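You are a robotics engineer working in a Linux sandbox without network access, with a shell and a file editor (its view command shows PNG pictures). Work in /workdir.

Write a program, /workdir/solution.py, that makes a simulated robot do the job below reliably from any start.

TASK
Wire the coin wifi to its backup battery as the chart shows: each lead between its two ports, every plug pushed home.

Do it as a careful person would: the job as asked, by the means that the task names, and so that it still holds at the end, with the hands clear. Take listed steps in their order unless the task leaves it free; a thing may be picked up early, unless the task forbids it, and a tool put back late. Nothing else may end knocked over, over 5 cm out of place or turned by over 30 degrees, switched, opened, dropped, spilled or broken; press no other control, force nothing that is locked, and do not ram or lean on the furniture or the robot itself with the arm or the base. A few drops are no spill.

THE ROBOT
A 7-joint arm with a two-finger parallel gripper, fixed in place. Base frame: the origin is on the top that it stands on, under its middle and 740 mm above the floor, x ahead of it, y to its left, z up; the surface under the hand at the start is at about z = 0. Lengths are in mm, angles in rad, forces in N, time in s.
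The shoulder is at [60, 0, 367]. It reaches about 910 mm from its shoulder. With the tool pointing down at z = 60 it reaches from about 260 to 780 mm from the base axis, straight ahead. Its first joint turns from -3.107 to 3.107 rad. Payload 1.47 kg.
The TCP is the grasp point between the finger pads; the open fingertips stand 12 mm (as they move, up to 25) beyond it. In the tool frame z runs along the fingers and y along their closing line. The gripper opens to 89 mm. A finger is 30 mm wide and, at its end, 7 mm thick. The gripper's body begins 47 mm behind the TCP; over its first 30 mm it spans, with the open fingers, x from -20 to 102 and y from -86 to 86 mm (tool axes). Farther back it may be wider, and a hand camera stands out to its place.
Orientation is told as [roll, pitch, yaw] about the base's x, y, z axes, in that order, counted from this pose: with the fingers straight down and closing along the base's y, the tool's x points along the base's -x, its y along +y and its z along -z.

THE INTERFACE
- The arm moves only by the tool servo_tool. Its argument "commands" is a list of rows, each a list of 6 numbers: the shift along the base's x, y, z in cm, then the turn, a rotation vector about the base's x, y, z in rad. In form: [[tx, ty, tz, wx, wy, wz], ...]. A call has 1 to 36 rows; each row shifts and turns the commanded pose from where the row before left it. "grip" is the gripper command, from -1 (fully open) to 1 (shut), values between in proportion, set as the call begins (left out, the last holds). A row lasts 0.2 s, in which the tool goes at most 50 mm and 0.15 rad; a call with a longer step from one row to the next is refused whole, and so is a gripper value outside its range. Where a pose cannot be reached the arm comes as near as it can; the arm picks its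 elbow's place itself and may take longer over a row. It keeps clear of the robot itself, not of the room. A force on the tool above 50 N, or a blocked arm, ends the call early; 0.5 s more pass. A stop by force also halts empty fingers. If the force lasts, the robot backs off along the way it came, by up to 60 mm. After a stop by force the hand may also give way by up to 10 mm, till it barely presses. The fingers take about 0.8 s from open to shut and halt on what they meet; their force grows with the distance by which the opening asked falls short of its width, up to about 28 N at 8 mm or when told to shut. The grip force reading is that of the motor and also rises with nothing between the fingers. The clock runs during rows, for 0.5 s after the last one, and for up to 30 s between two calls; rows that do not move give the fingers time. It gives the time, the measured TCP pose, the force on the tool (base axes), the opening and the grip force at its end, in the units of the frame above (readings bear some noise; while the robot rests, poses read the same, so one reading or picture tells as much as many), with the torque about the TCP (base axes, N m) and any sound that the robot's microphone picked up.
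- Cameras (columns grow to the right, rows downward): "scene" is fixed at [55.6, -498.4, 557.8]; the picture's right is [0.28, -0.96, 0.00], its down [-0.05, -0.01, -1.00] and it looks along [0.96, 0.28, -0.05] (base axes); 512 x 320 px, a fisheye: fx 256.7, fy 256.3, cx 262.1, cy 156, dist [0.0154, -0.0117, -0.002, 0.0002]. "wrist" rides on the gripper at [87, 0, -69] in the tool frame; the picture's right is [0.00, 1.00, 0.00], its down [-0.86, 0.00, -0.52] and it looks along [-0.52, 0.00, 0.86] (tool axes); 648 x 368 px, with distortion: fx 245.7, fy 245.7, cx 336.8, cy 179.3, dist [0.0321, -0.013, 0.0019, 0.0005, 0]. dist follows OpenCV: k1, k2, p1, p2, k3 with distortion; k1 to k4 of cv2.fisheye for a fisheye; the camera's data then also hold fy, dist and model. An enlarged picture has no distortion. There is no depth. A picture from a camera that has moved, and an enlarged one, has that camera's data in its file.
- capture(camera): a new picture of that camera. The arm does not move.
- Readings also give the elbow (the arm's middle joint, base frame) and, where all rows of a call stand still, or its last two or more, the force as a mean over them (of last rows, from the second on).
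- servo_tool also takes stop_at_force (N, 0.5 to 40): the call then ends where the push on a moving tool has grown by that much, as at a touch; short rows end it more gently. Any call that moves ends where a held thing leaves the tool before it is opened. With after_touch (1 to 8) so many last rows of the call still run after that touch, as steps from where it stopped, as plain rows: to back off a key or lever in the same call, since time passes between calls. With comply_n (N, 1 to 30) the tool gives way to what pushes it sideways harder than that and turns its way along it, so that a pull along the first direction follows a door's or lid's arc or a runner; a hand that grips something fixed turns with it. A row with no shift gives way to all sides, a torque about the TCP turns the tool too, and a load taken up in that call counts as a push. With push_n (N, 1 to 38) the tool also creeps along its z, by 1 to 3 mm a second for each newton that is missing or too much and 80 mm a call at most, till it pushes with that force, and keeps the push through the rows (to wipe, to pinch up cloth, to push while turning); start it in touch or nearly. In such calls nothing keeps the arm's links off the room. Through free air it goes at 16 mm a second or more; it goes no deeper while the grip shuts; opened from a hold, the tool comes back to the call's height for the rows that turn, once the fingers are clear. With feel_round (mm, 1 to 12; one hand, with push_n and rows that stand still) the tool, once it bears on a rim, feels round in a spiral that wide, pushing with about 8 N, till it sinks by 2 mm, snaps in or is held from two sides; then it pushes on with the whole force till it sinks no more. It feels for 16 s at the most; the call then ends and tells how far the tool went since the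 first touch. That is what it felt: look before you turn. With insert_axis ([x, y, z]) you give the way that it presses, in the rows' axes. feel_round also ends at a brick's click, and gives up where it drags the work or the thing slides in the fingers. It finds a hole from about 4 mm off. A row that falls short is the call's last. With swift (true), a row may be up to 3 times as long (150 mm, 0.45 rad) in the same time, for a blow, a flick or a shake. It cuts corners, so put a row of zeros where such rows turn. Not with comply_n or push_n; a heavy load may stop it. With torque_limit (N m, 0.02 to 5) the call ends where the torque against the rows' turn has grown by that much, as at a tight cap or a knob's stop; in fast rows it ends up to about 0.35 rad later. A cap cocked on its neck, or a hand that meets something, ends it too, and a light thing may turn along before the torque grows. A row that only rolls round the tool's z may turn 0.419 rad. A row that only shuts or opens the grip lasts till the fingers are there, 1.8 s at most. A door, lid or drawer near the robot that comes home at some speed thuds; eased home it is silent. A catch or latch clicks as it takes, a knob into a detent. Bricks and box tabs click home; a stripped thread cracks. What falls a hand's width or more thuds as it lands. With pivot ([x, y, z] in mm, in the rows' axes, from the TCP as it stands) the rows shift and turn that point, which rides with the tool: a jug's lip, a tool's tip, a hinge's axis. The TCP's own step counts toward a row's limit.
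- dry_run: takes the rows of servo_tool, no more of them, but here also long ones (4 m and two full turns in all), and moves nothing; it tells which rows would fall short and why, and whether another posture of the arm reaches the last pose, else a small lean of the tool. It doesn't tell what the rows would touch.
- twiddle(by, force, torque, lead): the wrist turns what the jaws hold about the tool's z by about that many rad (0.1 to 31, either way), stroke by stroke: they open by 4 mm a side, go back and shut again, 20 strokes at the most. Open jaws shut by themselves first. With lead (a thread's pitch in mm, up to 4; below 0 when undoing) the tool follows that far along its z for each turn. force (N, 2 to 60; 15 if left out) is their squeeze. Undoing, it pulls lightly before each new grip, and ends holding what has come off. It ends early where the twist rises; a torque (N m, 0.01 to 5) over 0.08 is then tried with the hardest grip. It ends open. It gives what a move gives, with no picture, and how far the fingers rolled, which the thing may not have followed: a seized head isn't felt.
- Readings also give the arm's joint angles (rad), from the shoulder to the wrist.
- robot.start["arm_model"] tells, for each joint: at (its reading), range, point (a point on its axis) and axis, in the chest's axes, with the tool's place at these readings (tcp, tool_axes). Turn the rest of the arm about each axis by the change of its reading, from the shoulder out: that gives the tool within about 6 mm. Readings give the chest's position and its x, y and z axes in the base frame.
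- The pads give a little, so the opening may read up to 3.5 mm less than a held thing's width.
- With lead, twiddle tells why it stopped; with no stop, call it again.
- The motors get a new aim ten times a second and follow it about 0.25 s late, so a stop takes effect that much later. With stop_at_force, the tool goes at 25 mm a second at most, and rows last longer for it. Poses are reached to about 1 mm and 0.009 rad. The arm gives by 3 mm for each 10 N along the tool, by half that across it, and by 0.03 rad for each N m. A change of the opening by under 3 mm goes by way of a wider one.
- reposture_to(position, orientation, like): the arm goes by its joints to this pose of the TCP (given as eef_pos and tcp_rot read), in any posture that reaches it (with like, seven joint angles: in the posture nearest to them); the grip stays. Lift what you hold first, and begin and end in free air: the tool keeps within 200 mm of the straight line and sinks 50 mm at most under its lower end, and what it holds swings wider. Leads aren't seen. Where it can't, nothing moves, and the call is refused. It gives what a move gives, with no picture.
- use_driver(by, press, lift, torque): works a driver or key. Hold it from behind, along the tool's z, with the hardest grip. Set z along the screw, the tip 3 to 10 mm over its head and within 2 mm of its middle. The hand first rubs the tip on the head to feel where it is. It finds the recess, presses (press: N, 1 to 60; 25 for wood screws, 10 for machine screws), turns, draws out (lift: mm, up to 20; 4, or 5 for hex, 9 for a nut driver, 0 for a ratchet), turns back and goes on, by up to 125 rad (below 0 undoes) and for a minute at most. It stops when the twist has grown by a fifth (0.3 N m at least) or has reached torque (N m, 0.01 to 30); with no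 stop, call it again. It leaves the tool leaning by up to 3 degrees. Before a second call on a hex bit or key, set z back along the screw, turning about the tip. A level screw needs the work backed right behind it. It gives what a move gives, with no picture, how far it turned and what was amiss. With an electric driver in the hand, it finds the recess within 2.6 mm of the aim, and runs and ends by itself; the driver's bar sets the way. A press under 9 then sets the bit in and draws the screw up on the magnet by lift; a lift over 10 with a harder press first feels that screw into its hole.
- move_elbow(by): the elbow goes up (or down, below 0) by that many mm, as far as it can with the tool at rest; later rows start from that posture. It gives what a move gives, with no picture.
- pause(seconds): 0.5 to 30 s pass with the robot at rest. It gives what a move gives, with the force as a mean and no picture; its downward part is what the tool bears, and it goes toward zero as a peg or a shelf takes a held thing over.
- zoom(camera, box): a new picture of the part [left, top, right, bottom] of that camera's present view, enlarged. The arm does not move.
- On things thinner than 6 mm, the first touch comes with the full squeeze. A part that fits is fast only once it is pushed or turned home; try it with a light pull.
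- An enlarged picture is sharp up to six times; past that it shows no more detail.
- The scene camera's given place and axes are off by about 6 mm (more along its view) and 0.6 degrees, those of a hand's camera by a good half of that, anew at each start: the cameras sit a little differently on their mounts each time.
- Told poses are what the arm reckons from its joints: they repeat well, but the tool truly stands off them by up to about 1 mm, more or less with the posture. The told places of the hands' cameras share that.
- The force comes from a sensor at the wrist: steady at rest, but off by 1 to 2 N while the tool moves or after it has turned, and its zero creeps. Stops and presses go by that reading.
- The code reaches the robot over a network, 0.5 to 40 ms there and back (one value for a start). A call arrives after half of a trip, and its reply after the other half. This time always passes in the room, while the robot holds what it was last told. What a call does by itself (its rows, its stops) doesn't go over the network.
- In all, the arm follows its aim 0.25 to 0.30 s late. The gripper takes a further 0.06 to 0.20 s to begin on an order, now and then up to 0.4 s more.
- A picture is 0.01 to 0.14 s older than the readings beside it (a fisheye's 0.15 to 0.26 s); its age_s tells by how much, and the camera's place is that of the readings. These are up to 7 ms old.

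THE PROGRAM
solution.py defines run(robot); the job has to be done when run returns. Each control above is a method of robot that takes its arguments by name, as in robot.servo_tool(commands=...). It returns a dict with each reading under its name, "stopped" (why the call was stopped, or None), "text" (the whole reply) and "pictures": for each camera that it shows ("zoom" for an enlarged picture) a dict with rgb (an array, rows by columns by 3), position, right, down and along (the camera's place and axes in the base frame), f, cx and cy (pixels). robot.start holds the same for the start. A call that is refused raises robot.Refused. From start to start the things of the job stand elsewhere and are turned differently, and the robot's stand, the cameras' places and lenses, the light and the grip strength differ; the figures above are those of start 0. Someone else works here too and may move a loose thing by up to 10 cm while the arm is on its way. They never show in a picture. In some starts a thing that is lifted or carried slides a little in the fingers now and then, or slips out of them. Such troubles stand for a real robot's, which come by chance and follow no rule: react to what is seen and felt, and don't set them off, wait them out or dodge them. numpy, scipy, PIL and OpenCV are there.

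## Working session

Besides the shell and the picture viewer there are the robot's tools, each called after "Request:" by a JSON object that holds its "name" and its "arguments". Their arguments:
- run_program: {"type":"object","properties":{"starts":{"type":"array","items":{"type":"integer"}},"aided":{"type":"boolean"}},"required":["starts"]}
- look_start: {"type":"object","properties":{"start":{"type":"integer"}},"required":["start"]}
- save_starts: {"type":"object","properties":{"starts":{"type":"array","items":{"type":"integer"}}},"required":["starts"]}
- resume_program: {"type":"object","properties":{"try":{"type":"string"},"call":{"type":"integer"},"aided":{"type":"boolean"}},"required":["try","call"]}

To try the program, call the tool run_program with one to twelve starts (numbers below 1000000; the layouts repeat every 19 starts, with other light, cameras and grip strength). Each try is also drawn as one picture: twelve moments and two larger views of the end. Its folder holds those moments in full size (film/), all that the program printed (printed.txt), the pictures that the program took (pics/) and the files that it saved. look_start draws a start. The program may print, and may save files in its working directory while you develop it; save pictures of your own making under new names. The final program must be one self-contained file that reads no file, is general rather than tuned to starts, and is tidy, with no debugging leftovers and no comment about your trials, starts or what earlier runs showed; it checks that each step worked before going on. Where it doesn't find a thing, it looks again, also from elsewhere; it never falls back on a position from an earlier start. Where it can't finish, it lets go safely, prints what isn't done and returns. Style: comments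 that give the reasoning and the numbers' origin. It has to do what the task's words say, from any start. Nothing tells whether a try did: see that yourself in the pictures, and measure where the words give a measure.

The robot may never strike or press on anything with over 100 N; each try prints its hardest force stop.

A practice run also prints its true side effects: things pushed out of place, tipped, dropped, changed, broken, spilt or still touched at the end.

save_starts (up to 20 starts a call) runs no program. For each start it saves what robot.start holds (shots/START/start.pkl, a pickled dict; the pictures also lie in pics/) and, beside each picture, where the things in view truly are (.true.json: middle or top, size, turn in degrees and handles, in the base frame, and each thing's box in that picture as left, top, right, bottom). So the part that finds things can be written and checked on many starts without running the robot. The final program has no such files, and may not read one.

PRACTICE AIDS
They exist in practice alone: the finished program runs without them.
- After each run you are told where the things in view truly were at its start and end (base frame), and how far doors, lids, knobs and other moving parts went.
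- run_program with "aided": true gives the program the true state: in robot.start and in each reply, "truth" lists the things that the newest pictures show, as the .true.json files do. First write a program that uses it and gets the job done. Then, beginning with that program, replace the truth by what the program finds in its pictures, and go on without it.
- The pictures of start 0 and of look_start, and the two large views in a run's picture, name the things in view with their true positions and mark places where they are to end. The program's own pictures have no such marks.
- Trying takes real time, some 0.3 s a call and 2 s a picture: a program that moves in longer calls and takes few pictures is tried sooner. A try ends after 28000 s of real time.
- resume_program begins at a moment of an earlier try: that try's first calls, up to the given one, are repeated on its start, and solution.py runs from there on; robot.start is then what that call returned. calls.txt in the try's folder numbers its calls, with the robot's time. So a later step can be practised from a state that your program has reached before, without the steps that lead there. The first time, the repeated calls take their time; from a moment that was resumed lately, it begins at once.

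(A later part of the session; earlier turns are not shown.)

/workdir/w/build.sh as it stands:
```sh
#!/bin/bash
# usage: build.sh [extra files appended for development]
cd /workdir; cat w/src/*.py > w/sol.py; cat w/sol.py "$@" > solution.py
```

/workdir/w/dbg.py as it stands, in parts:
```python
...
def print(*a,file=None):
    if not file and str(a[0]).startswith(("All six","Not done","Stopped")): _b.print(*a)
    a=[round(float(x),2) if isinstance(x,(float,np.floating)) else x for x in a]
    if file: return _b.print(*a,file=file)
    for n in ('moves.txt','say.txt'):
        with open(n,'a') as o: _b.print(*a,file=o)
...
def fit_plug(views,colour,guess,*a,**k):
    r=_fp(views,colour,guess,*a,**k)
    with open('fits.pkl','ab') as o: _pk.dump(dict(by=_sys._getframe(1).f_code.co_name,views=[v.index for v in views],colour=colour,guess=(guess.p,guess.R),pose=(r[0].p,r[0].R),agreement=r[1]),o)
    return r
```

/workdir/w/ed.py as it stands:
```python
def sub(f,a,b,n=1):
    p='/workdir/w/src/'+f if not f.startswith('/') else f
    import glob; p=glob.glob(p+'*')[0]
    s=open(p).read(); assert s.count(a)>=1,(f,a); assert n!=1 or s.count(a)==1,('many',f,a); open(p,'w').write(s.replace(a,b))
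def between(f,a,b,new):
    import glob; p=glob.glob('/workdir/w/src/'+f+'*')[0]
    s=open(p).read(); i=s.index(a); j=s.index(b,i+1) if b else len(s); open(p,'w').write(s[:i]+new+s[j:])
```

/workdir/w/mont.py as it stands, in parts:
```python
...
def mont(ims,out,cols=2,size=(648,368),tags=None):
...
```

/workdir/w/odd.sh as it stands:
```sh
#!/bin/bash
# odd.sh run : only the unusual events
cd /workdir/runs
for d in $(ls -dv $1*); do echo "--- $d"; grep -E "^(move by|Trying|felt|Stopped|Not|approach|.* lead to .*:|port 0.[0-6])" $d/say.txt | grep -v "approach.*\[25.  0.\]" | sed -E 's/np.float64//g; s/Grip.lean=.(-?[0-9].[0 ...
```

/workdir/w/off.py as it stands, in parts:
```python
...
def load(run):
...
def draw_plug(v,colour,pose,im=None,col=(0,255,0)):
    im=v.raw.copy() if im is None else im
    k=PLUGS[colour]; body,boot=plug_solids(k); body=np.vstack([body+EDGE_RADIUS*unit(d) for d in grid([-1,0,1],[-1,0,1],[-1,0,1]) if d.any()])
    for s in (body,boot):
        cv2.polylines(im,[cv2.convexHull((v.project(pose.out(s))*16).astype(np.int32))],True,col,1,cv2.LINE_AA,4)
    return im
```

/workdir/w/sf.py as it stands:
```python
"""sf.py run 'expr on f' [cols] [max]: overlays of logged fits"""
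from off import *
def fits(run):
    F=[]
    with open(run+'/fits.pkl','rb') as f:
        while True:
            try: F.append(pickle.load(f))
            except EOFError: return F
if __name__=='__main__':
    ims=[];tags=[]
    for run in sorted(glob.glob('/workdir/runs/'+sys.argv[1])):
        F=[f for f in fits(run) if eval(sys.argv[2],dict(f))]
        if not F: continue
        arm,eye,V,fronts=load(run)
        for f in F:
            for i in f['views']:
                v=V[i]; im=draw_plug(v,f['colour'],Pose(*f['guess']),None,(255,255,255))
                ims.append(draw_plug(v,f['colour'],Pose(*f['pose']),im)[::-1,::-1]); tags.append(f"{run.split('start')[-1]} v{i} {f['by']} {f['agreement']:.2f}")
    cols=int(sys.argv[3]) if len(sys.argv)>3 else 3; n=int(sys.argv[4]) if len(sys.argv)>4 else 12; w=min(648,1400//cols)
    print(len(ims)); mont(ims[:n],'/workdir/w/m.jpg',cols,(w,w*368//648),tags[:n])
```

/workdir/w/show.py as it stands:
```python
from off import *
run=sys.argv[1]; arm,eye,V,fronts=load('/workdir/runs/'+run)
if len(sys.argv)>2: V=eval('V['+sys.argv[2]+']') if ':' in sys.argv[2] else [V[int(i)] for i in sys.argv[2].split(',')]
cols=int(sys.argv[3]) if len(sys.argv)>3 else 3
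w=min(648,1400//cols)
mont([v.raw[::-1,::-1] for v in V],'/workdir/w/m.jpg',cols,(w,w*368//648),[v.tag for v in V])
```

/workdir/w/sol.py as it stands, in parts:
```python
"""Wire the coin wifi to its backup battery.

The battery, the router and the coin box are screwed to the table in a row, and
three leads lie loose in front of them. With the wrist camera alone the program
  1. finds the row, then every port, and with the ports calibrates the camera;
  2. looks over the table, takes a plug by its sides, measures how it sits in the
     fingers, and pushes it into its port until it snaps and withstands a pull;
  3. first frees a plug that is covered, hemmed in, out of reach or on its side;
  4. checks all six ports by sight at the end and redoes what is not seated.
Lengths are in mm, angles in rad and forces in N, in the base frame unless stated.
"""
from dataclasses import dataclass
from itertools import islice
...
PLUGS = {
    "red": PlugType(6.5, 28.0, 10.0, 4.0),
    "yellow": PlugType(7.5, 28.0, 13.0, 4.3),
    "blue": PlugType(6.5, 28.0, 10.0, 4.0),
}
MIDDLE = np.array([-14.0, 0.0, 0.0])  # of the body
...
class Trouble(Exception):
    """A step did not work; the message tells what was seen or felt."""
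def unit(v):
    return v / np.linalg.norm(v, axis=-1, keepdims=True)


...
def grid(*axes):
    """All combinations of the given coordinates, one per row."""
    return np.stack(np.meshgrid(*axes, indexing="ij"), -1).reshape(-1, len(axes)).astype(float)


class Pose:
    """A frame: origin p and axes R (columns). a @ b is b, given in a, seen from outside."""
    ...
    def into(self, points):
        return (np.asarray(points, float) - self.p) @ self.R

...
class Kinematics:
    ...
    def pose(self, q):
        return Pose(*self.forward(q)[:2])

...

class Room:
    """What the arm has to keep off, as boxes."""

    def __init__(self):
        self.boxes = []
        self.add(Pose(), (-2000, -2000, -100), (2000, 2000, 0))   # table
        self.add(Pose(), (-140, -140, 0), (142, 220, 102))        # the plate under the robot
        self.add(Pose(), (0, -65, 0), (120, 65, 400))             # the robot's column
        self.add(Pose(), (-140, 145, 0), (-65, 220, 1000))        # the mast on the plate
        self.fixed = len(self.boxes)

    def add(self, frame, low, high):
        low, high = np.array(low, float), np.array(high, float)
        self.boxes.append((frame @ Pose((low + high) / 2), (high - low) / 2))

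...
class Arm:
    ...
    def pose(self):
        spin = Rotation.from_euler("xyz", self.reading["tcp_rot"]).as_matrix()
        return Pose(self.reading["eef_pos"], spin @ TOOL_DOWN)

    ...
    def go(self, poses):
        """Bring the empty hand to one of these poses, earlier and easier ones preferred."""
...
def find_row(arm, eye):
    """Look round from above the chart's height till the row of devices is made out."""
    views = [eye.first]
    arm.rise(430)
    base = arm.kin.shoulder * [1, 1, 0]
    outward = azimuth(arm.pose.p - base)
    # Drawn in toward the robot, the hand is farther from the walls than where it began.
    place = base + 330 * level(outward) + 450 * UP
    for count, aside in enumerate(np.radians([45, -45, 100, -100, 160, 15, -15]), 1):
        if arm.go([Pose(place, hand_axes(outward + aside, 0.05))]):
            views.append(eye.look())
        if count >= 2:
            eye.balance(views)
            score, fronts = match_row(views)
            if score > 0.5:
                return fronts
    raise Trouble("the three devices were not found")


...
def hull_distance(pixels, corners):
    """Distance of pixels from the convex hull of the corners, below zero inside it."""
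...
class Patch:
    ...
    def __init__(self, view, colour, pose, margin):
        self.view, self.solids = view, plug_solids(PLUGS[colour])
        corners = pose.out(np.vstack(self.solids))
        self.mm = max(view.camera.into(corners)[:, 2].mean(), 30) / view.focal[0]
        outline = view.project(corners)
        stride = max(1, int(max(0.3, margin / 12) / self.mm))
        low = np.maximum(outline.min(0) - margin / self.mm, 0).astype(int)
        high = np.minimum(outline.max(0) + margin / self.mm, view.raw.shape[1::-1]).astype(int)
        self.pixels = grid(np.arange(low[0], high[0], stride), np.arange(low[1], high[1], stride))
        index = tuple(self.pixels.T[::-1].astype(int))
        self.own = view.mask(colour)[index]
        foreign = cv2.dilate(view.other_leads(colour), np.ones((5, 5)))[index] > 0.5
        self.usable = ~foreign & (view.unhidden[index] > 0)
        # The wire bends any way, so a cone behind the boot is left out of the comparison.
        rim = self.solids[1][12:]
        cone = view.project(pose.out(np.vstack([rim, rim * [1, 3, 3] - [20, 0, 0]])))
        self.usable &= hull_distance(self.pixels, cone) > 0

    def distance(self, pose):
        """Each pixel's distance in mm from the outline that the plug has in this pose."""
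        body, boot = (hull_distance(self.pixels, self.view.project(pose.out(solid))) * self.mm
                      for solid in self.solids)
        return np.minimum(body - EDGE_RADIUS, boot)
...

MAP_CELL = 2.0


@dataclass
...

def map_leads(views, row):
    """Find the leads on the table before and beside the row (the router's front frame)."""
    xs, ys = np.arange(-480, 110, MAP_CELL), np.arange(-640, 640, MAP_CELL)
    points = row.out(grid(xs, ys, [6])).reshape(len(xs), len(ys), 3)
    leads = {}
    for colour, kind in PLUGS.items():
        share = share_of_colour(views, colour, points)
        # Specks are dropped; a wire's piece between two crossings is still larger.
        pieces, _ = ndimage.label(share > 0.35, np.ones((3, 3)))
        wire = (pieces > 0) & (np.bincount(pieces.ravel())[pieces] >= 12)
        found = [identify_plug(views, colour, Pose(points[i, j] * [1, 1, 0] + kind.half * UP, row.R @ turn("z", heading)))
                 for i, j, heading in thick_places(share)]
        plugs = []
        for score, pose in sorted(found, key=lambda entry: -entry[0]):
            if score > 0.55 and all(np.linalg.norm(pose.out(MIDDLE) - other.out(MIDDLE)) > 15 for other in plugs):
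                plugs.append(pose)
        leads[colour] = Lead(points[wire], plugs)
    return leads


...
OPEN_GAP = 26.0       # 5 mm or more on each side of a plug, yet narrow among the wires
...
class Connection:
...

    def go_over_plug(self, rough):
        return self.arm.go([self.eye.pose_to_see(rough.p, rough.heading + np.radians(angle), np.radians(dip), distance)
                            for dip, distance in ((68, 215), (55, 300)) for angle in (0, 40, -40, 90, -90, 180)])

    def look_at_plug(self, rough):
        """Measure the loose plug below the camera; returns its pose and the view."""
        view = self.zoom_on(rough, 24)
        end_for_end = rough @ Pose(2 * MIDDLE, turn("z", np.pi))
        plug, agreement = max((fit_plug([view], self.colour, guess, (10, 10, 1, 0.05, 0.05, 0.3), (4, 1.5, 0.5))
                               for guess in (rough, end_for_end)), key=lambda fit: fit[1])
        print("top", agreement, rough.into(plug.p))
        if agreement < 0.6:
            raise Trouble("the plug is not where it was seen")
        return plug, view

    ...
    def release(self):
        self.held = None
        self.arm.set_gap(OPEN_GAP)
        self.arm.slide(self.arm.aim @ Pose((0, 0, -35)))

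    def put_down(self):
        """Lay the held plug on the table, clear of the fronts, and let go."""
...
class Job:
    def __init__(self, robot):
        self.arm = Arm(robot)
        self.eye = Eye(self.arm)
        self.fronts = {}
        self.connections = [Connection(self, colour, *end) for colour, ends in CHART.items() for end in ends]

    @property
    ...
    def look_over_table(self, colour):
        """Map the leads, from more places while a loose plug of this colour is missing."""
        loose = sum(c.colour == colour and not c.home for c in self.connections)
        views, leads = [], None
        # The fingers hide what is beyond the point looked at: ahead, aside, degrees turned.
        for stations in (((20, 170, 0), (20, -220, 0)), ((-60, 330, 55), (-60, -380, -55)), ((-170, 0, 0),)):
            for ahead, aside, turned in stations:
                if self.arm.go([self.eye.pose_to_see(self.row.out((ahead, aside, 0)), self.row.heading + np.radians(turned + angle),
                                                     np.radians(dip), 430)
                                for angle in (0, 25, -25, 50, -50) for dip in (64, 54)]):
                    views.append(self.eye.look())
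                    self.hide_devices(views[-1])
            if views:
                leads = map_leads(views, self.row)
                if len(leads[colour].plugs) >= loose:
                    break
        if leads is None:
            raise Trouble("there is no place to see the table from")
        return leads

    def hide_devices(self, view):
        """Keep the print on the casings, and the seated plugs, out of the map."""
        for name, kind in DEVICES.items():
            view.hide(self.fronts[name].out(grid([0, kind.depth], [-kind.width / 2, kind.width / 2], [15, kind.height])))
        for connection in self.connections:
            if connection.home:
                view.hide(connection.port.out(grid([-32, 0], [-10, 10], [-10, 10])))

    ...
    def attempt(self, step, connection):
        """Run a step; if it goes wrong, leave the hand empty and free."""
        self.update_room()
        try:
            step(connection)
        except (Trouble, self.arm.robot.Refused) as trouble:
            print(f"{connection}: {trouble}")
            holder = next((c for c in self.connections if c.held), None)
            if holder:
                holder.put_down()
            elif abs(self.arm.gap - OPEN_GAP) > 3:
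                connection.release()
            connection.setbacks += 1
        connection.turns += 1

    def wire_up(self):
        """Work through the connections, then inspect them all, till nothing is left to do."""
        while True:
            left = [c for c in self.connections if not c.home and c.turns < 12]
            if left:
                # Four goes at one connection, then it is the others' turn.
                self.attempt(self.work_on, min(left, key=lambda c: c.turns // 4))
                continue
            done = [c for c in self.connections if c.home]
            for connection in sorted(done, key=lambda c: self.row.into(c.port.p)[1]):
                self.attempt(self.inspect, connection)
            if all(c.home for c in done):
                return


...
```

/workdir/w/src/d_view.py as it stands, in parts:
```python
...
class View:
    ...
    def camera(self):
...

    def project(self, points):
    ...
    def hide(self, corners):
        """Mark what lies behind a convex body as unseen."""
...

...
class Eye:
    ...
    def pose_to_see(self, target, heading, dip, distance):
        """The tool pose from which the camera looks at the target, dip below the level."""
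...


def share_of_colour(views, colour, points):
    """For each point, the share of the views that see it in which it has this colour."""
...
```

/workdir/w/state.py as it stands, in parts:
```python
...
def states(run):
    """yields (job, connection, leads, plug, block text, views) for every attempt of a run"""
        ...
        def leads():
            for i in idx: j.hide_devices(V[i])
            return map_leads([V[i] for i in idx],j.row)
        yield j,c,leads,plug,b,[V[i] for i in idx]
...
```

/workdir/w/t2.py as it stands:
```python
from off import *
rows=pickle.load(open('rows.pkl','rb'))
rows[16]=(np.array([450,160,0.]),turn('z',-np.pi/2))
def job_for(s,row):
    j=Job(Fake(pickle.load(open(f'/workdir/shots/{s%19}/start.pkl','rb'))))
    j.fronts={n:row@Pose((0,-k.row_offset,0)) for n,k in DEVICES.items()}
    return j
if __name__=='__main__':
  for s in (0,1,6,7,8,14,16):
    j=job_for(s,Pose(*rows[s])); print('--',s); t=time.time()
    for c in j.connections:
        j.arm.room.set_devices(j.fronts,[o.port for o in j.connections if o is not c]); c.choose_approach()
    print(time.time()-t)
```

View /workdir/w/m.jpg

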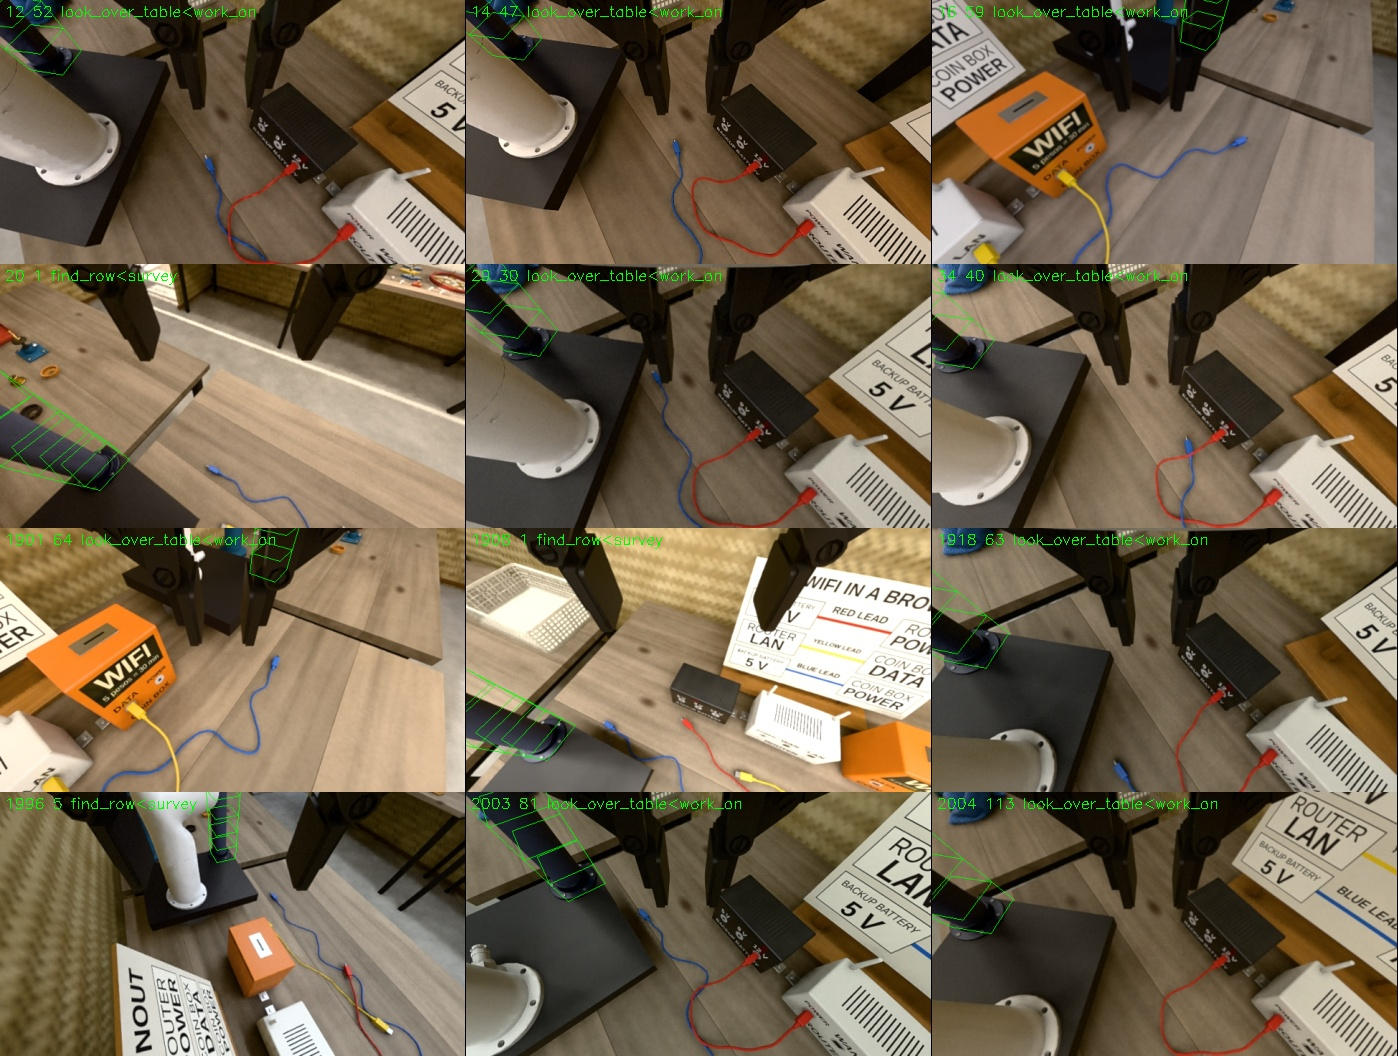

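```bash
cd /workdir/w; cp -r src src_014; python3 - <<'E'
from ed import *
sub('b_kin','''class Room:
''','''MAST = ((-140, 145, 0), (-65, 220, 1000))   # on the robot's plate: lowest and highest corner


class Room:
''')
sub('b_kin','''        self.add(Pose(), (-140, 145, 0), (-65, 220, 1000))        # the mast on the plate
''','''        self.add(Pose(), *MAST)
''')
sub('i_job','''    def hide_devices(self, view):
        """Keep the print on the casings, and the seated plugs, out of the map."""
''','''    def hide_fixtures(self, view):
        """Keep the navy mast, the print on the casings and the seated plugs out of the map."""
        xs, ys, _ = np.transpose(MAST)
        for height in range(100, 450, 50):   # piece by piece, as it may pass behind the camera
            piece = grid(xs, ys, [height, height + 50])
            if view.camera.into(piece)[:, 2].min() > 0:
                view.hide(piece)
''')
sub('i_job','self.hide_devices(views[-1])','self.hide_fixtures(views[-1])')
sub('h_map','''    leads = {}
    for colour, kind in PLUGS.items():
        share = share_of_colour(views, colour, points)
''','''    leads = {}
    for colour, kind in PLUGS.items():
        share = share_of_colour(views, colour, points) * (points[..., 0] > TABLE_BACK)
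''')
sub('h_map','''MAP_CELL = 2.0
''','''MAP_CELL = 2.0
TABLE_BACK = -200.0   # behind the robot stands another bench, with coloured clutter
''')
sub('h_map','''def map_leads(views, row):
    """Find the leads on the table before and beside the row (the router's front frame)."""''','''def map_leads(views, row, disproved):
    """Find the leads on the table before and beside the row (the router's front frame).

    disproved lists the places where a close look found no plug; two such looks rule one out.
    """''')
sub('h_map','''            if score > 0.55 and all(np.linalg.norm(pose.out(MIDDLE) - other.out(MIDDLE)) > 15 for other in plugs):
                plugs.append(pose)
''','''            known, refuted = (sum(np.linalg.norm(pose.out(MIDDLE) - other.out(MIDDLE)) < 15 for other in others)
                              for others in (plugs, disproved))
            if score > 0.55 and not known and refuted < 2:
                plugs.append(pose)
''')
sub('i_job','leads = map_leads(views, self.row)','leads = map_leads(views, self.row, self.disproved)')
sub('i_job','''        self.fronts = {}
''','''        self.fronts = {}
        self.disproved = []   # poses of supposed plugs that a close look did not bear out
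''')
sub('i_job','''        if agreement < 0.6:
            raise Trouble("the plug is not where it was seen")''','''        if agreement < 0.6:
            self.job.disproved.append(rough)
            raise Trouble("the plug is not where it was seen")''')
sub('i_job','''    def go_over_plug(self, rough):
        return self.arm.go([self.eye.pose_to_see(rough.p, rough.heading + np.radians(angle), np.radians(dip), distance)
                            for dip, distance in ((68, 215), (55, 300)) for angle in (0, 40, -40, 90, -90, 180)])
''','''    def go_over_plug(self, rough):
        """Bring the camera over a plug. A lamp's glare can bleach its top, so after a setback
        it is seen from another side."""
        heading = rough.heading + np.radians((0, 70, -70)[self.setbacks % 3])
        return self.arm.go([self.eye.pose_to_see(rough.p, heading + np.radians(angle), np.radians(dip), distance)
                            for dip, distance in ((68, 215), (55, 300)) for angle in (0, 40, -40, 90, -90, 180)])
''')
sub('i_job','c.turns < 12','c.turns < 16')
sub('e_dev','''            if score > 0.5:
                return fronts
''','''            # A wrong place scores under 0.3; at first, more is asked, so that all of the row is seen.
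            if score > (0.5 if count < 7 else 0.33):
                return fronts
''')
E
sed -i 's/hide_devices/hide_fixtures/; s/map_leads(\[V\[i\] for i in idx\],j.row)/map_leads([V[i] for i in idx],j.row,[])/' state.py; ./build.sh w/dbg.py; cat > t18.py <<'E'
from state import *
for run in sys.argv[1:]:
    out=[]
    for j,c,leads,plug,b,vs in states(run):
        if not vs: continue
        L=leads(); want={col:sum(o.colour==col and not o.home for o in j.connections) for col in PLUGS}
        out.append(c.colour[0]+':'+''.join(f'{len(L[col].plugs)}/{want[col]} ' for col in PLUGS))
    print(run,'| '.join(out))
E
python3 t18.py 014_start2003; python3 sf.py '014_start2001' 'by=="take" and agreement<0.75' 2 6
```

```text
014_start2003 r:2/2 2/2 2/2 | r:2/2 2/2 2/2 | r:2/2 2/2 2/2 | r:1/1 2/2 2/2 | r:1/0 2/2 2/2 | y:0/0 2/2 2/2 | y:0/0 2/2 2/2 | y:0/0 2/1 2/2 | y:0/0 2/1 2/2 | y:0/0 2/1 2/2 | y:0/0 2/1 1/2 | y:0/0 2/0 1/2 | y:0/0 2/0 1/2 | b:0/0 2/0 1/2 | b:0/0 2/0 1/2 | b:0/0 2/0 1/2 | b:0/0 2/0 1/2 | b:0/0 2/0 1/2 | b:0/0 2/0 1/2 | b:0/0 2/0 1/2 | b:0/0 2/0 1/2 | y:0/0 2/0 0/1 | y:0/0 1/0 0/1 | b:0/0 0/0 0/1 | b:0/0 0/0 1/1 | b:0/0 0/0 1/1 | b:0/0 0/0 1/1 | b:0/0 0/0 1/0 | b:0/0 0/0 1/0 | b:0/0 0/0 1/0 | b:0/0 0/0 1/0 
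2
```

View /workdir/w/m.jpg

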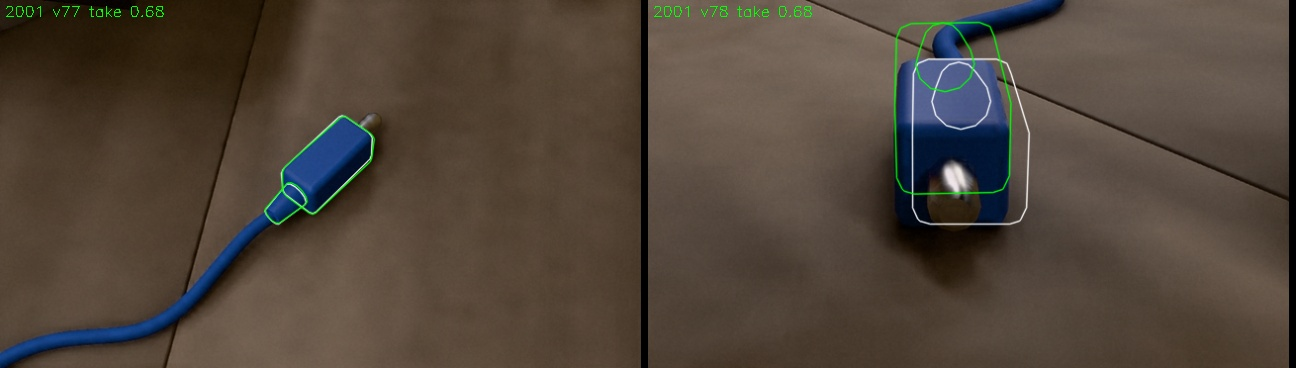

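```bash
cd /workdir/w; python3 - <<'E'
from ed import *
sub('g_plug','''        self.usable &= hull_distance(self.pixels, cone) > 0
''','''        self.usable &= hull_distance(self.pixels, cone) > 0
        if unit(pose.into(view.camera.p))[0] > 0.5:   # from ahead, the bare pin covers part of the body
            kind = PLUGS[colour]
            pin = grid([0, kind.pin], *[[-kind.boot, kind.boot]] * 2)   # it is about as thick as the boot
            self.usable &= hull_distance(self.pixels, view.project(pose.out(pin))) > 0
''')
E
./build.sh w/dbg.py; cat > t19.py <<'E'
from sf import *
ims=[];tags=[]
for run in sorted(glob.glob('/workdir/runs/01[234]_*')):
    try: F=[f for f in fits(run) if f['by']=='take']
    except Exception: continue
    arm,eye,V,fronts=load(run)
    for f in F:
        g=Pose(*f['guess']); vs=[V[i] for i in f['views']]
        if max(unit(g.into(v.camera.p))[0] for v in vs)>0.5:
            p,a=fit_plug(vs,f['colour'],g,(4, 4, 3, 0.12, 0.12, 0.15), (1.5, 0.4))
            print(run[-14:],f['colour'],f['views'],round(f['agreement'],2),f['pose'][0],'->',round(a,2),p.p)
            v=vs[1]; ims.append(draw_plug(v,f['colour'],p)[::-1,::-1]); tags.append(run[-9:])
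mont(ims[:9],'m.jpg',3,(420,238),tags[:9])
E
python3 t19.py
```

```text
/013_start1913 red [14, 15] 0.81 [254.28  92.04   8.93] -> 0.92 [254.15  92.21   8.46]
/014_start2001 blue [77, 78] 0.68 [ 192.25 -118.47    9.43] -> 0.91 [ 192.95 -117.41    7.53]
/014_start2002 yellow [57, 58] 0.94 [ 176.8  -708.11    8.64] -> 0.95 [ 176.87 -708.45    8.52]
```

```bash
cd /workdir/w; python3 - <<'E'
import re
from ed import *
p='/workdir/w/src/i_job.py'; s=open(p).read()
s=re.sub(r'^( +print\("(?:approach|top|both|closed|held|port|miss|push|felt|wire|towed|hemmed|move by \w+|in port|==)".*)$',r'\1 #dbg',s,flags=re.M)
open(p,'w').write(s)
between('a_head','"""Wire the coin','from dataclasses','''"""Wire the coin wifi to its backup battery.

The battery, the router and the coin box are screwed to the table in a row, and
three leads lie loose in front of them. With the wrist camera alone the program
  1. finds the row, then every port, and with the ports calibrates the camera;
  2. looks over the table, takes a plug by its sides, measures how it sits in the
     fingers, and pushes it into its port until it is heard to snap home;
  3. first moves a plug that is covered, hemmed in or awkward to reach to a better place;
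  4. checks all six ports by sight at the end, and redoes what is not seated.
Lengths are in mm, angles in rad and forces in N, in the base frame unless stated.
"""
''')
sub('i_job','''            print(f"{connection}: {trouble}")
            holder = next((c for c in self.connections if c.held), None)
            if holder:
                holder.put_down()
            elif abs(self.arm.gap - OPEN_GAP) > 3:
                connection.release()
''','''            print(f"{connection}: {trouble}")
            if connection.held:
                connection.put_down()
            elif abs(self.arm.gap - OPEN_GAP) > 3:
                connection.release()
''')
E
cat > build.sh <<'E'
#!/bin/bash
# usage: build.sh [extra files appended for development]; without extras the clean program is built
cd /workdir; cat w/src/*.py > w/sol.py
if [ $# = 0 ]; then grep -v ' #dbg$' w/sol.py > solution.py; else cat w/sol.py "$@" > solution.py; fi
E
./build.sh; grep -n "print(" ../solution.py; awk 'length>120 {print FILENAME": "FNR": "length}' ../solution.py; python3 - <<'E'
import ast,re,collections
s=open('/workdir/solution.py').read(); t=ast.parse(s)
names=collections.Counter(re.findall(r'\w+',s))
for n in ast.walk(t):
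    if isinstance(n,(ast.FunctionDef,ast.ClassDef)) and names[n.name]<2: print('unused def',n.name)
    if isinstance(n,ast.FunctionDef):
        st={x.id for x in ast.walk(n) if isinstance(x,ast.Name) and isinstance(x.ctx,ast.Store)}|{a.arg for a in n.args.args}
        ld={x.id for x in ast.walk(n) if isinstance(x,ast.Name) and isinstance(x.ctx,ast.Load)}
        if st-ld-{'_','self'}: print(n.name,st-ld-{'_','self'})
for n in t.body:
    if isinstance(n,ast.Assign):
        for x in ast.walk(n.targets[0]):
            if isinstance(x,ast.Name) and names[x.id]<2: print('unused const',x.id)
E
./build.sh w/dbg.py
```

```text
499:                print(f"Trying another way: {trouble}")
1672:            print(f"{connection}: {trouble}")
1701:        print(f"Stopped: {trouble}")
1704:    print("Not done: " + "; ".join(left) if left else "All six plugs are home.")
../solution.py: 1025: 122
../solution.py: 1239: 122
../solution.py: 1605: 132
../solution.py: 1626: 121
unused def __matmul__
unused def on_plane
unused def __str__
```

Request:
{"name": "run_program", "arguments": {"starts": [3117,3094,3155,3098,3088,3134,3048,3047,3008,3030,3055,3049], "aided": true}}

```text
start 3117: the program ran to its end; ended at 60 s after 57 calls; force stops 0; side effects: none; picture: runs/023_start3117/film.png
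truly, at the start (base frame, mm): red lead middle [626.0, 308.0, 4.0]; red plug middle [825.0, 277.0, 7.0], turned -95.0 degrees; red plug middle [436.0, 369.0, 11.0], turned -115.0 degrees; yellow lead middle [392.0, 285.0, 3.0]; yellow plug middle [575.0, 349.0, 8.0], turned -68.0 degrees; yellow plug middle [205.0, 234.0, 8.0], turned -76.0 degrees; blue lead middle [417.0, 356.0, 2.0]; blue plug middle [736.0, 392.0, 7.0], turned -84.0 degrees; blue plug middle [97.0, 321.0, 7.0], turned -84.0 degrees; wiring chart middle [562.0, -78.0, 175.0], turned -180.0 degrees
truly, at the end (base frame, mm): red lead middle [626.0, 308.0, 4.0]; red plug middle [825.0, 277.0, 7.0], turned -95.0 degrees; red plug middle [436.0, 369.0, 11.0], turned -115.0 degrees; yellow lead middle [392.0, 285.0, 3.0]; yellow plug middle [575.0, 349.0, 8.0], turned -68.0 degrees; yellow plug middle [205.0, 234.0, 8.0], turned -76.0 degrees; blue lead middle [417.0, 356.0, 2.0]; blue plug middle [736.0, 392.0, 7.0], turned -84.0 degrees; blue plug middle [97.0, 321.0, 7.0], turned -84.0 degrees
Stopped: the ports were not made out
Not done: red lead to battery 12 V; red lead to router POWER; yellow lead to router LAN; yellow lead to coin box DATA; blue lead to battery 5 V; blue lead to coin box POWER

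start 3094: the program ran to its end; ended at 645 s after 411 calls; force stops 0; side effects: none; picture: runs/023_start3094/film.png
truly, at the start (base frame, mm): red lead middle [601.0, 236.0, 3.0]; red plug middle [801.0, 212.0, 7.0], turned -97.0 degrees; red plug middle [401.0, 260.0, 7.0], turned -97.0 degrees; yellow lead middle [435.0, 296.0, 5.0]; yellow plug middle [627.0, 274.0, 8.0], turned -95.0 degrees; yellow plug middle [245.0, 328.0, 8.0], turned -99.0 degrees; blue lead middle [424.0, 330.0, 3.0]; blue plug middle [742.0, 285.0, 7.0], turned -98.0 degrees; blue plug middle [105.0, 377.0, 7.0], turned -98.0 degrees; wiring chart middle [469.0, -80.0, 175.0], turned -168.0 degrees
truly, at the end (base frame, mm): red lead middle [656.0, 276.0, 25.0]; red plug middle [729.0, 175.0, 50.0], turned -176.0 degrees; red plug middle [604.0, 175.0, 50.0], turned 3.0 degrees; yellow lead middle [451.0, 266.0, 27.0]; yellow plug middle [495.0, 173.0, 50.0], turned 179.0 degrees; yellow plug middle [363.0, 173.0, 50.0], turned 0.0 degrees; blue lead middle [561.0, 278.0, 25.0]; blue plug middle [829.0, 174.0, 50.0], turned -179.0 degrees; blue plug middle [297.0, 174.0, 51.0], turned 0.0 degrees; wiring chart middle [469.0, -80.0, 175.0], turned -168.0 degrees
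All six plugs are home.

start 3155: the program ran to its end; ended at 530 s after 356 calls; force stops 0; side effects: none; picture: runs/023_start3155/film.png
truly, at the start (base frame, mm): red lead middle [626.0, 308.0, 4.0]; red plug middle [436.0, 369.0, 11.0], turned -115.0 degrees; yellow lead middle [392.0, 285.0, 3.0]; yellow plug middle [575.0, 349.0, 8.0], turned -68.0 degrees; yellow plug middle [205.0, 234.0, 8.0], turned -76.0 degrees; blue lead middle [417.0, 356.0, 2.0]; blue plug middle [736.0, 392.0, 7.0], turned -84.0 degrees; blue plug middle [97.0, 321.0, 7.0], turned -84.0 degrees; wiring chart middle [562.0, -78.0, 175.0], turned -180.0 degrees
truly, at the end (base frame, mm): red lead middle [693.0, 262.0, 23.0]; red plug middle [730.0, 174.0, 50.0], turned -180.0 degrees; red plug middle [605.0, 174.0, 50.0], turned 0.0 degrees; yellow lead middle [438.0, 271.0, 26.0]; yellow plug middle [495.0, 173.0, 50.0], turned -180.0 degrees; yellow plug middle [363.0, 172.0, 50.0], turned 0.0 degrees; blue lead middle [570.0, 275.0, 20.0]; blue plug middle [830.0, 174.0, 50.0], turned -179.0 degrees; blue plug middle [297.0, 174.0, 50.0], turned 0.0 degrees; wiring chart middle [562.0, -78.0, 175.0], turned -180.0 degrees
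All six plugs are home.

start 3098: the program ran to its end; ended at 565 s after 368 calls; force stops 0; side effects: none; picture: runs/023_start3098/film.png
truly, at the start (base frame, mm): red lead middle [626.0, 308.0, 4.0]; red plug middle [825.0, 277.0, 7.0], turned -95.0 degrees; red plug middle [436.0, 370.0, 11.0], turned -115.0 degrees; yellow lead middle [392.0, 285.0, 3.0]; yellow plug middle [575.0, 349.0, 8.0], turned -68.0 degrees; yellow plug middle [205.0, 234.0, 8.0], turned -76.0 degrees; blue lead middle [417.0, 356.0, 2.0]; blue plug middle [736.0, 392.0, 7.0], turned -84.0 degrees; blue plug middle [97.0, 321.0, 7.0], turned -84.0 degrees; wiring chart middle [562.0, -78.0, 175.0], turned -180.0 degrees
truly, at the end (base frame, mm): red lead middle [693.0, 262.0, 24.0]; red plug middle [730.0, 175.0, 50.0], turned -179.0 degrees; red plug middle [605.0, 175.0, 51.0], turned 0.0 degrees; yellow lead middle [431.0, 271.0, 28.0]; yellow plug middle [495.0, 173.0, 50.0], turned 180.0 degrees; yellow plug middle [363.0, 173.0, 51.0], turned 0.0 degrees; blue lead middle [566.0, 282.0, 20.0]; blue plug middle [830.0, 174.0, 50.0], turned -179.0 degrees; blue plug middle [297.0, 174.0, 50.0], turned 0.0 degrees; wiring chart middle [562.0, -78.0, 175.0], turned -180.0 degrees
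All six plugs are home.

start 3088: the program ran to its end; ended at 69 s after 61 calls; force stops 0; side effects: none; picture: runs/023_start3088/film.png
truly, at the start (base frame, mm): red lead middle [397.0, -57.0, 3.0]; red plug middle [253.0, 84.0, 7.0], turned 46.0 degrees; red plug middle [528.0, -209.0, 7.0], turned 34.0 degrees; yellow lead middle [510.0, -158.0, 3.0]; yellow plug middle [354.0, -54.0, 8.0], turned 46.0 degrees; yellow plug middle [679.0, -248.0, 8.0], turned 59.0 degrees; blue lead middle [337.0, -70.0, 2.0]; blue plug middle [570.0, -293.0, 7.0], turned 41.0 degrees
truly, at the end (base frame, mm): red lead middle [397.0, -57.0, 3.0]; red plug middle [253.0, 84.0, 7.0], turned 46.0 degrees; red plug middle [528.0, -209.0, 7.0], turned 34.0 degrees; yellow lead middle [510.0, -158.0, 3.0]; yellow plug middle [354.0, -54.0, 8.0], turned 46.0 degrees; yellow plug middle [679.0, -248.0, 8.0], turned 59.0 degrees; blue lead middle [337.0, -70.0, 2.0]; blue plug middle [570.0, -293.0, 7.0], turned 41.0 degrees; wiring chart middle [692.0, 84.0, 175.0], turned -46.0 degrees
Stopped: the ports were not made out
Not done: red lead to battery 12 V; red lead to router POWER; yellow lead to router LAN; yellow lead to coin box DATA; blue lead to battery 5 V; blue lead to coin box POWER

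start 3134: the program ran to its end; ended at 595 s after 386 calls; force stops 0; side effects: none; picture: runs/023_start3134/film.png
truly, at the start (base frame, mm): red lead middle [439.0, 37.0, 3.0]; red plug middle [277.0, 156.0, 7.0], turned 52.0 degrees; red plug middle [607.0, -74.0, 7.0], turned 57.0 degrees; yellow lead middle [611.0, -98.0, 3.0]; yellow plug middle [481.0, 43.0, 8.0], turned 35.0 degrees; yellow plug middle [754.0, -228.0, 8.0], turned 48.0 degrees; blue lead middle [447.0, -173.0, 2.0]; blue plug middle [206.0, 40.0, 7.0], turned 49.0 degrees; blue plug middle [688.0, -387.0, 7.0], turned 49.0 degrees
truly, at the end (base frame, mm): red lead middle [342.0, 50.0, 23.0]; red plug middle [351.0, 180.0, 50.0], turned -43.0 degrees; red plug middle [440.0, 91.0, 50.0], turned 139.0 degrees; yellow lead middle [493.0, -98.0, 24.0]; yellow plug middle [518.0, 16.0, 50.0], turned -45.0 degrees; yellow plug middle [611.0, -78.0, 50.0], turned 135.0 degrees; blue lead middle [388.0, -14.0, 20.0]; blue plug middle [280.0, 251.0, 50.0], turned -44.0 degrees; wiring chart middle [690.0, 208.0, 175.0], turned -60.0 degrees
All six plugs are home.

start 3048: the program ran to its end; ended at 571 s after 377 calls; force stops 0; side effects: none; picture: runs/023_start3048/film.png
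truly, at the start (base frame, mm): red lead middle [344.0, 276.0, 3.0]; red plug middle [156.0, 348.0, 7.0], turned 71.0 degrees; red plug middle [536.0, 213.0, 7.0], turned 72.0 degrees; yellow lead middle [524.0, 328.0, 3.0]; yellow plug middle [335.0, 292.0, 8.0], turned 100.0 degrees; yellow plug middle [713.0, 365.0, 8.0], turned 101.0 degrees; blue lead middle [278.0, 215.0, 2.0]; blue plug middle [-41.0, 256.0, 7.0], turned 83.0 degrees; blue plug middle [597.0, 175.0, 7.0], turned 83.0 degrees; wiring chart middle [399.0, 584.0, 175.0], turned 3.0 degrees
truly, at the end (base frame, mm): red lead middle [272.0, 273.0, 25.0]; red plug middle [220.0, 376.0, 50.0], turned 0.0 degrees; red plug middle [345.0, 376.0, 49.0], turned -179.0 degrees; yellow lead middle [516.0, 279.0, 24.0]; yellow plug middle [455.0, 378.0, 50.0], turned 0.0 degrees; blue lead middle [383.0, 270.0, 22.0]; blue plug middle [120.0, 376.0, 50.0], turned 0.0 degrees; wiring chart middle [399.0, 584.0, 175.0], turned 3.0 degrees
All six plugs are home.

start 3047: the program ran to its end; ended at 777 s after 509 calls; force stops 0; side effects: none; picture: runs/023_start3047/film.png
truly, at the start (base frame, mm): red lead middle [154.0, -451.0, 4.0]; red plug middle [167.0, -249.0, 7.0], turned -2.0 degrees; red plug middle [142.0, -652.0, 7.0], turned -2.0 degrees; yellow lead middle [155.0, -577.0, 4.0]; yellow plug middle [194.0, -399.0, 8.0], turned -28.0 degrees; yellow plug middle [145.0, -764.0, 8.0], turned -11.0 degrees; blue lead middle [205.0, -370.0, 2.0]; blue plug middle [166.0, -51.0, 7.0], turned 7.0 degrees; blue plug middle [245.0, -690.0, 7.0], turned 7.0 degrees; wiring chart middle [557.0, -384.0, 175.0], turned -81.0 degrees
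truly, at the end (base frame, mm): red lead middle [183.0, -350.0, 29.0]; red plug middle [276.0, -270.0, 50.0], turned -90.0 degrees; red plug middle [276.0, -395.0, 50.0], turned 90.0 degrees; yellow lead middle [182.0, -560.0, 26.0]; yellow plug middle [277.0, -505.0, 50.0], turned -90.0 degrees; yellow plug middle [278.0, -637.0, 50.0], turned 90.0 degrees; blue lead middle [171.0, -430.0, 17.0]; blue plug middle [276.0, -170.0, 50.0], turned -90.0 degrees; wiring chart middle [557.0, -384.0, 175.0], turned -81.0 degrees
All six plugs are home.

start 3008: the program ran to its end; ended at 666 s after 466 calls; force stops 0; side effects: none; picture: runs/023_start3008/film.png
truly, at the start (base frame, mm): red lead middle [210.0, -387.0, 3.0]; red plug middle [173.0, -189.0, 7.0], turned 11.0 degrees; red plug middle [247.0, -585.0, 7.0], turned 10.0 degrees; yellow lead middle [199.0, -567.0, 4.0]; yellow plug middle [258.0, -383.0, 8.0], turned -19.0 degrees; yellow plug middle [143.0, -752.0, 8.0], turned -17.0 degrees; blue lead middle [98.0, -360.0, 2.0]; blue plug middle [155.0, -44.0, 7.0], turned -10.0 degrees; blue plug middle [41.0, -677.0, 7.0], turned -10.0 degrees; wiring chart middle [531.0, -404.0, 175.0], turned -94.0 degrees
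truly, at the end (base frame, mm): red lead middle [175.0, -293.0, 24.0]; red plug middle [276.0, -220.0, 50.0], turned -90.0 degrees; red plug middle [276.0, -345.0, 50.0], turned 90.0 degrees; yellow lead middle [179.0, -511.0, 25.0]; yellow plug middle [277.0, -455.0, 50.0], turned -90.0 degrees; yellow plug middle [277.0, -587.0, 50.0], turned 90.0 degrees; blue lead middle [165.0, -371.0, 21.0]; blue plug middle [276.0, -120.0, 50.0], turned -90.0 degrees; blue plug middle [276.0, -653.0, 50.0], turned 90.0 degrees; wiring chart middle [531.0, -404.0, 175.0], turned -94.0 degrees
All six plugs are home.

start 3030: the program ran to its end; ended at 684 s after 432 calls; force stops 0; side effects: none; picture: runs/023_start3030/film.png
truly, at the start (base frame, mm): red lead middle [352.0, -21.0, 3.0]; red plug middle [199.0, 111.0, 7.0], turned 49.0 degrees; red plug middle [504.0, -153.0, 7.0], turned 49.0 degrees; yellow lead middle [498.0, -111.0, 3.0]; yellow plug middle [376.0, 39.0, 8.0], turned 39.0 degrees; yellow plug middle [621.0, -260.0, 8.0], turned 39.0 degrees; blue lead middle [528.0, -62.0, 2.0]; blue plug middle [325.0, 187.0, 7.0], turned 39.0 degrees; blue plug middle [730.0, -312.0, 7.0], turned 39.0 degrees; wiring chart middle [551.0, 289.0, 175.0], turned -41.0 degrees
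truly, at the end (base frame, mm): red lead middle [314.0, 72.0, 26.0]; red plug middle [351.0, 181.0, 50.0], turned -45.0 degrees; red plug middle [439.0, 92.0, 50.0], turned 135.0 degrees; yellow lead middle [488.0, -93.0, 26.0]; yellow plug middle [518.0, 16.0, 50.0], turned -45.0 degrees; blue lead middle [473.0, -51.0, 9.0]; blue plug middle [325.0, 188.0, 7.0], turned 40.0 degrees; wiring chart middle [551.0, 289.0, 175.0], turned -41.0 degrees
Not done: blue lead to battery 5 V

start 3055: the program ran to its end; ended at 594 s after 373 calls; force stops 0; side effects: none; picture: runs/023_start3055/film.png
truly, at the start (base frame, mm): red lead middle [394.0, 27.0, 3.0]; red plug middle [271.0, 187.0, 7.0], turned 37.0 degrees; red plug middle [522.0, -129.0, 7.0], turned 48.0 degrees; yellow lead middle [568.0, -205.0, 3.0]; yellow plug middle [451.0, -51.0, 12.0], turned 44.0 degrees; yellow plug middle [680.0, -362.0, 8.0], turned 35.0 degrees; blue lead middle [526.0, -189.0, 3.0]; blue plug middle [390.0, 110.0, 7.0], turned 34.0 degrees; blue plug middle [749.0, -424.0, 7.0], turned 34.0 degrees; wiring chart middle [788.0, 126.0, 175.0], turned -52.0 degrees
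truly, at the end (base frame, mm): red lead middle [384.0, 3.0, 26.0]; red plug middle [421.0, 110.0, 50.0], turned -45.0 degrees; red plug middle [510.0, 22.0, 50.0], turned 135.0 degrees; yellow lead middle [559.0, -162.0, 25.0]; yellow plug middle [589.0, -55.0, 50.0], turned -45.0 degrees; yellow plug middle [682.0, -149.0, 50.0], turned 136.0 degrees; blue lead middle [460.0, -88.0, 18.0]; blue plug middle [350.0, 180.0, 51.0], turned -44.0 degrees; blue plug middle [727.0, -196.0, 50.0], turned 135.0 degrees; wiring chart middle [788.0, 126.0, 175.0], turned -52.0 degrees
All six plugs are home.

start 3049: the program ran to its end; ended at 683 s after 430 calls; force stops 0; side effects: none; picture: runs/023_start3049/film.png
truly, at the start (base frame, mm): red lead middle [352.0, -21.0, 3.0]; red plug middle [504.0, -153.0, 7.0], turned 49.0 degrees; yellow lead middle [498.0, -111.0, 3.0]; yellow plug middle [376.0, 39.0, 8.0], turned 39.0 degrees; yellow plug middle [621.0, -260.0, 8.0], turned 39.0 degrees; blue lead middle [528.0, -62.0, 2.0]; blue plug middle [325.0, 187.0, 7.0], turned 39.0 degrees; blue plug middle [730.0, -312.0, 7.0], turned 39.0 degrees; wiring chart middle [551.0, 289.0, 175.0], turned -41.0 degrees
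truly, at the end (base frame, mm): red lead middle [314.0, 72.0, 26.0]; red plug middle [350.0, 181.0, 50.0], turned -45.0 degrees; red plug middle [439.0, 92.0, 50.0], turned 134.0 degrees; yellow lead middle [488.0, -93.0, 26.0]; yellow plug middle [518.0, 16.0, 50.0], turned -45.0 degrees; yellow plug middle [611.0, -78.0, 50.0], turned 135.0 degrees; blue lead middle [473.0, -52.0, 9.0]; blue plug middle [325.0, 188.0, 7.0], turned 40.0 degrees; wiring chart middle [551.0, 289.0, 175.0], turned -41.0 degrees
Not done: blue lead to battery 5 V
```

```bash
cd /workdir/w; ./odd.sh 023 14; python3 show.py 023_start3117 0,1,2,3,4,5,6,7,8,9,10,11 3; cp m.jpg m2.jpg; python3 show.py 023_start3088 0,1,2,3,4,5,6,7,8,9,10,11 3
```

```text
--- 023_start3008
approach blue battery 5 V [14 0.] 22
move by wire 59 0.34,0.0,F [-41 -164 6.3] [-145 -104 6.5 ]
move by wire 130 0.0,0.0,F [-87 156 7.8] [-147 52 7.5 ]
move by wire 75 0.0,0.0,F [-114 66 8.9 ] [-114 -18 7.5 ]
2 Trying another way: a move was refused: it found no way there; nothing moved
move by wire 130 0.69,0.0,F [-133 370 6.4] [-133 250 6.5 ]
move by plug 0.69,0.17,F [-114 278 6.5] [-198 130 6.5 ]
move by wire 58 0.0,0.0,F [-198 128 7.1] [-242 103 6.5 ]
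--- 023_start3030
approach red battery 12 V [19 0.] 11
approach blue battery 5 V [14 0.] 15
move by wire 56 0.0,0.0,F [-94 74 8.2] [-154 14 7.5 ]
4 blue battery 5 V: the hand can get neither at the plug nor at its wire
blue coin box POWER: a move was refused: it found no way there; nothing moved
12 blue battery 5 V: the hand can get neither at the plug nor at its wire
Not done: blue battery 5 V
--- 023_start3047
approach blue battery 5 V [25 15] 14
move by wire 87 0.0,0.0,F [-96 74 8.8] [-139 1.2 7.5 ]
move by wire 161 0.0,0.0,F [-144 -371 7.5 ] [-144 -201 7.5 ]
move by wire 114 0.69,0.0,F [-126 411 6.8] [-211 264 6.5 ]
5 blue coin box POWER: the hand can get neither at the plug nor at its wire
move by plug 0.0,0.29,F [-49 -286 6.7] [-196 -201 6.5 ]
move by wire 57 0.0,0.0,F [-203 -204 6.9] [-247 -179 6.5 ]
blue coin box POWER: a move was refused: it found no way there; nothing moved
move by wire 109 0.0,0.0,F [-194 -135 6.6] [-238 -109 6.5 ]
move by wire 57 0.0,0.0,F [-153 -160 8.6 ] [-196 -135 6.5 ]
--- 023_start3048
approach blue battery 5 V [14 0.] 10
move by wire 59 0.34,0.0,F [-36 257 6.7] [-86 257 6.5 ]
move by wire 60 0.0,0.0,F [-99 79 7.9] [-141 5.7 7.5 ]
move by wire 102 0.0,0.0,F [-16 -350 8.1] [-120 -289 7.5 ]
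move by wire 205 0.34,0.0,F [-131 457 6.5] [-88 432 6.5 ]
move by wire 144 0.69,0.0,F [-135 430 6.4] [-92 404 6.5 ]
--- 023_start3049
approach red battery 12 V [19 0.] 11
approach blue battery 5 V [14 0.] 15
move by wire 58 0.0,0.0,F [-94 74 8.4] [-154 14 7.5 ]
4 blue battery 5 V: the hand can get neither at the plug nor at its wire
blue coin box POWER: a move was refused: it found no way there; nothing moved
12 blue battery 5 V: the hand can get neither at the plug nor at its wire
Not done: blue battery 5 V
--- 023_start3055
approach blue battery 5 V [19 0.] 11
move by wire 117 0.0,0.0,F [-96 61 9. ] [-127 -54 7.5 ]
move by wire 58 0.34,0.0,F [-161 -362 7.8] [-281 -242 7.5 ]
move by wire 177 0.0,0.0,F [-59 209 6.7] [-175 240 6.5 ]
felt [-1.6 1.4 1.8] 
move by wire 57 0.0,0.0,F [-189 -324 6.4] [-202 -276 6.5 ]
--- 023_start3088
Stopped: the ports were not made out
Not done: red battery 12 V; red router POWER; yellow router LAN; yellow coin box DATA; blue battery 5 V; blue coin box POWER
--- 023_start3094
approach red battery 12 V [25 15] 13
approach blue battery 5 V [14 30] 30
move by wire 89 0.34,0.0,F [-51 265 7.0] [-76 221 6.5 ]
move by wire 162 0.0,0.0,F [-113 88 8.3] [-112 -81 7.5 ]
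move by wire 114 0.0,0.0,F [-101 -80 8.2] [-161 -184 7.5 ]
move by wire 112 0.0,0.0,F [-147 -188 8.4] [-122 -231 7.5 ]
move by plug 0.0,-0.17,F [-48 120 7.0] [-195 35 6.5 ]
blue battery 5 V: the lead is snagged
move by wire 60 0.0,0.0,F [-150 62 7.1] [-175 19 6.5 ]
--- 023_start3098
approach red battery 12 V [25 15] 13
approach blue battery 5 V [14 30] 30
move by wire 175 0.0,0.0,F [-116 288 6.5 ] [-116 118 6.5 ]
move by wire 171 0.0,0.0,F [-234 199 6.9] [-234 29 6.5 ]
move by wire 57 0.0,0.0,F [-234 58 7.1] [-234 8.8 6.5 ]
move by wire 59 0.0,0.0,F [-228 16 7.1] [-253 -27 6.5 ]
--- 023_start3117
Stopped: the ports were not made out
Not done: red battery 12 V; red router POWER; yellow router LAN; yellow coin box DATA; blue battery 5 V; blue coin box POWER
--- 023_start3134
approach red battery 12 V [19 0.] 10
approach blue battery 5 V [14 0.] 15
move by wire 174 0.0,0.0,F [-9.2 -161 6.4] [-125 -130 6.5 ]
move by wire 66 0.0,0.0,F [-66 -93 6.7] [-97 22 6.5 ]
move by wire 68 0.0,0.0,F [-97 17 6.6] [-146 30 6.5 ]
move by wire 160 0.0,0.0,F [-142 160 6.4] [-173 44 7.5 ]
move by wire 73 0.0,0.0,F [-126 70 8.3 ] [-148 -11 7.5 ]
--- 023_start3155
approach red battery 12 V [25 15] 14
approach blue battery 5 V [14 30] 30
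move by wire 175 0.0,0.0,F [-114 288 6.5 ] [-114 118 6.5 ]
move by wire 163 0.0,0.0,F [-232 201 6.9] [-232 31 6.5 ]
move by wire 57 0.0,0.0,F [-235 42 7.0] [-235 -7.3 6.5 ]
move by wire 58 0.0,0.0,F [-234 -4.0 6.9] [-234 -54 6.5 ]
```

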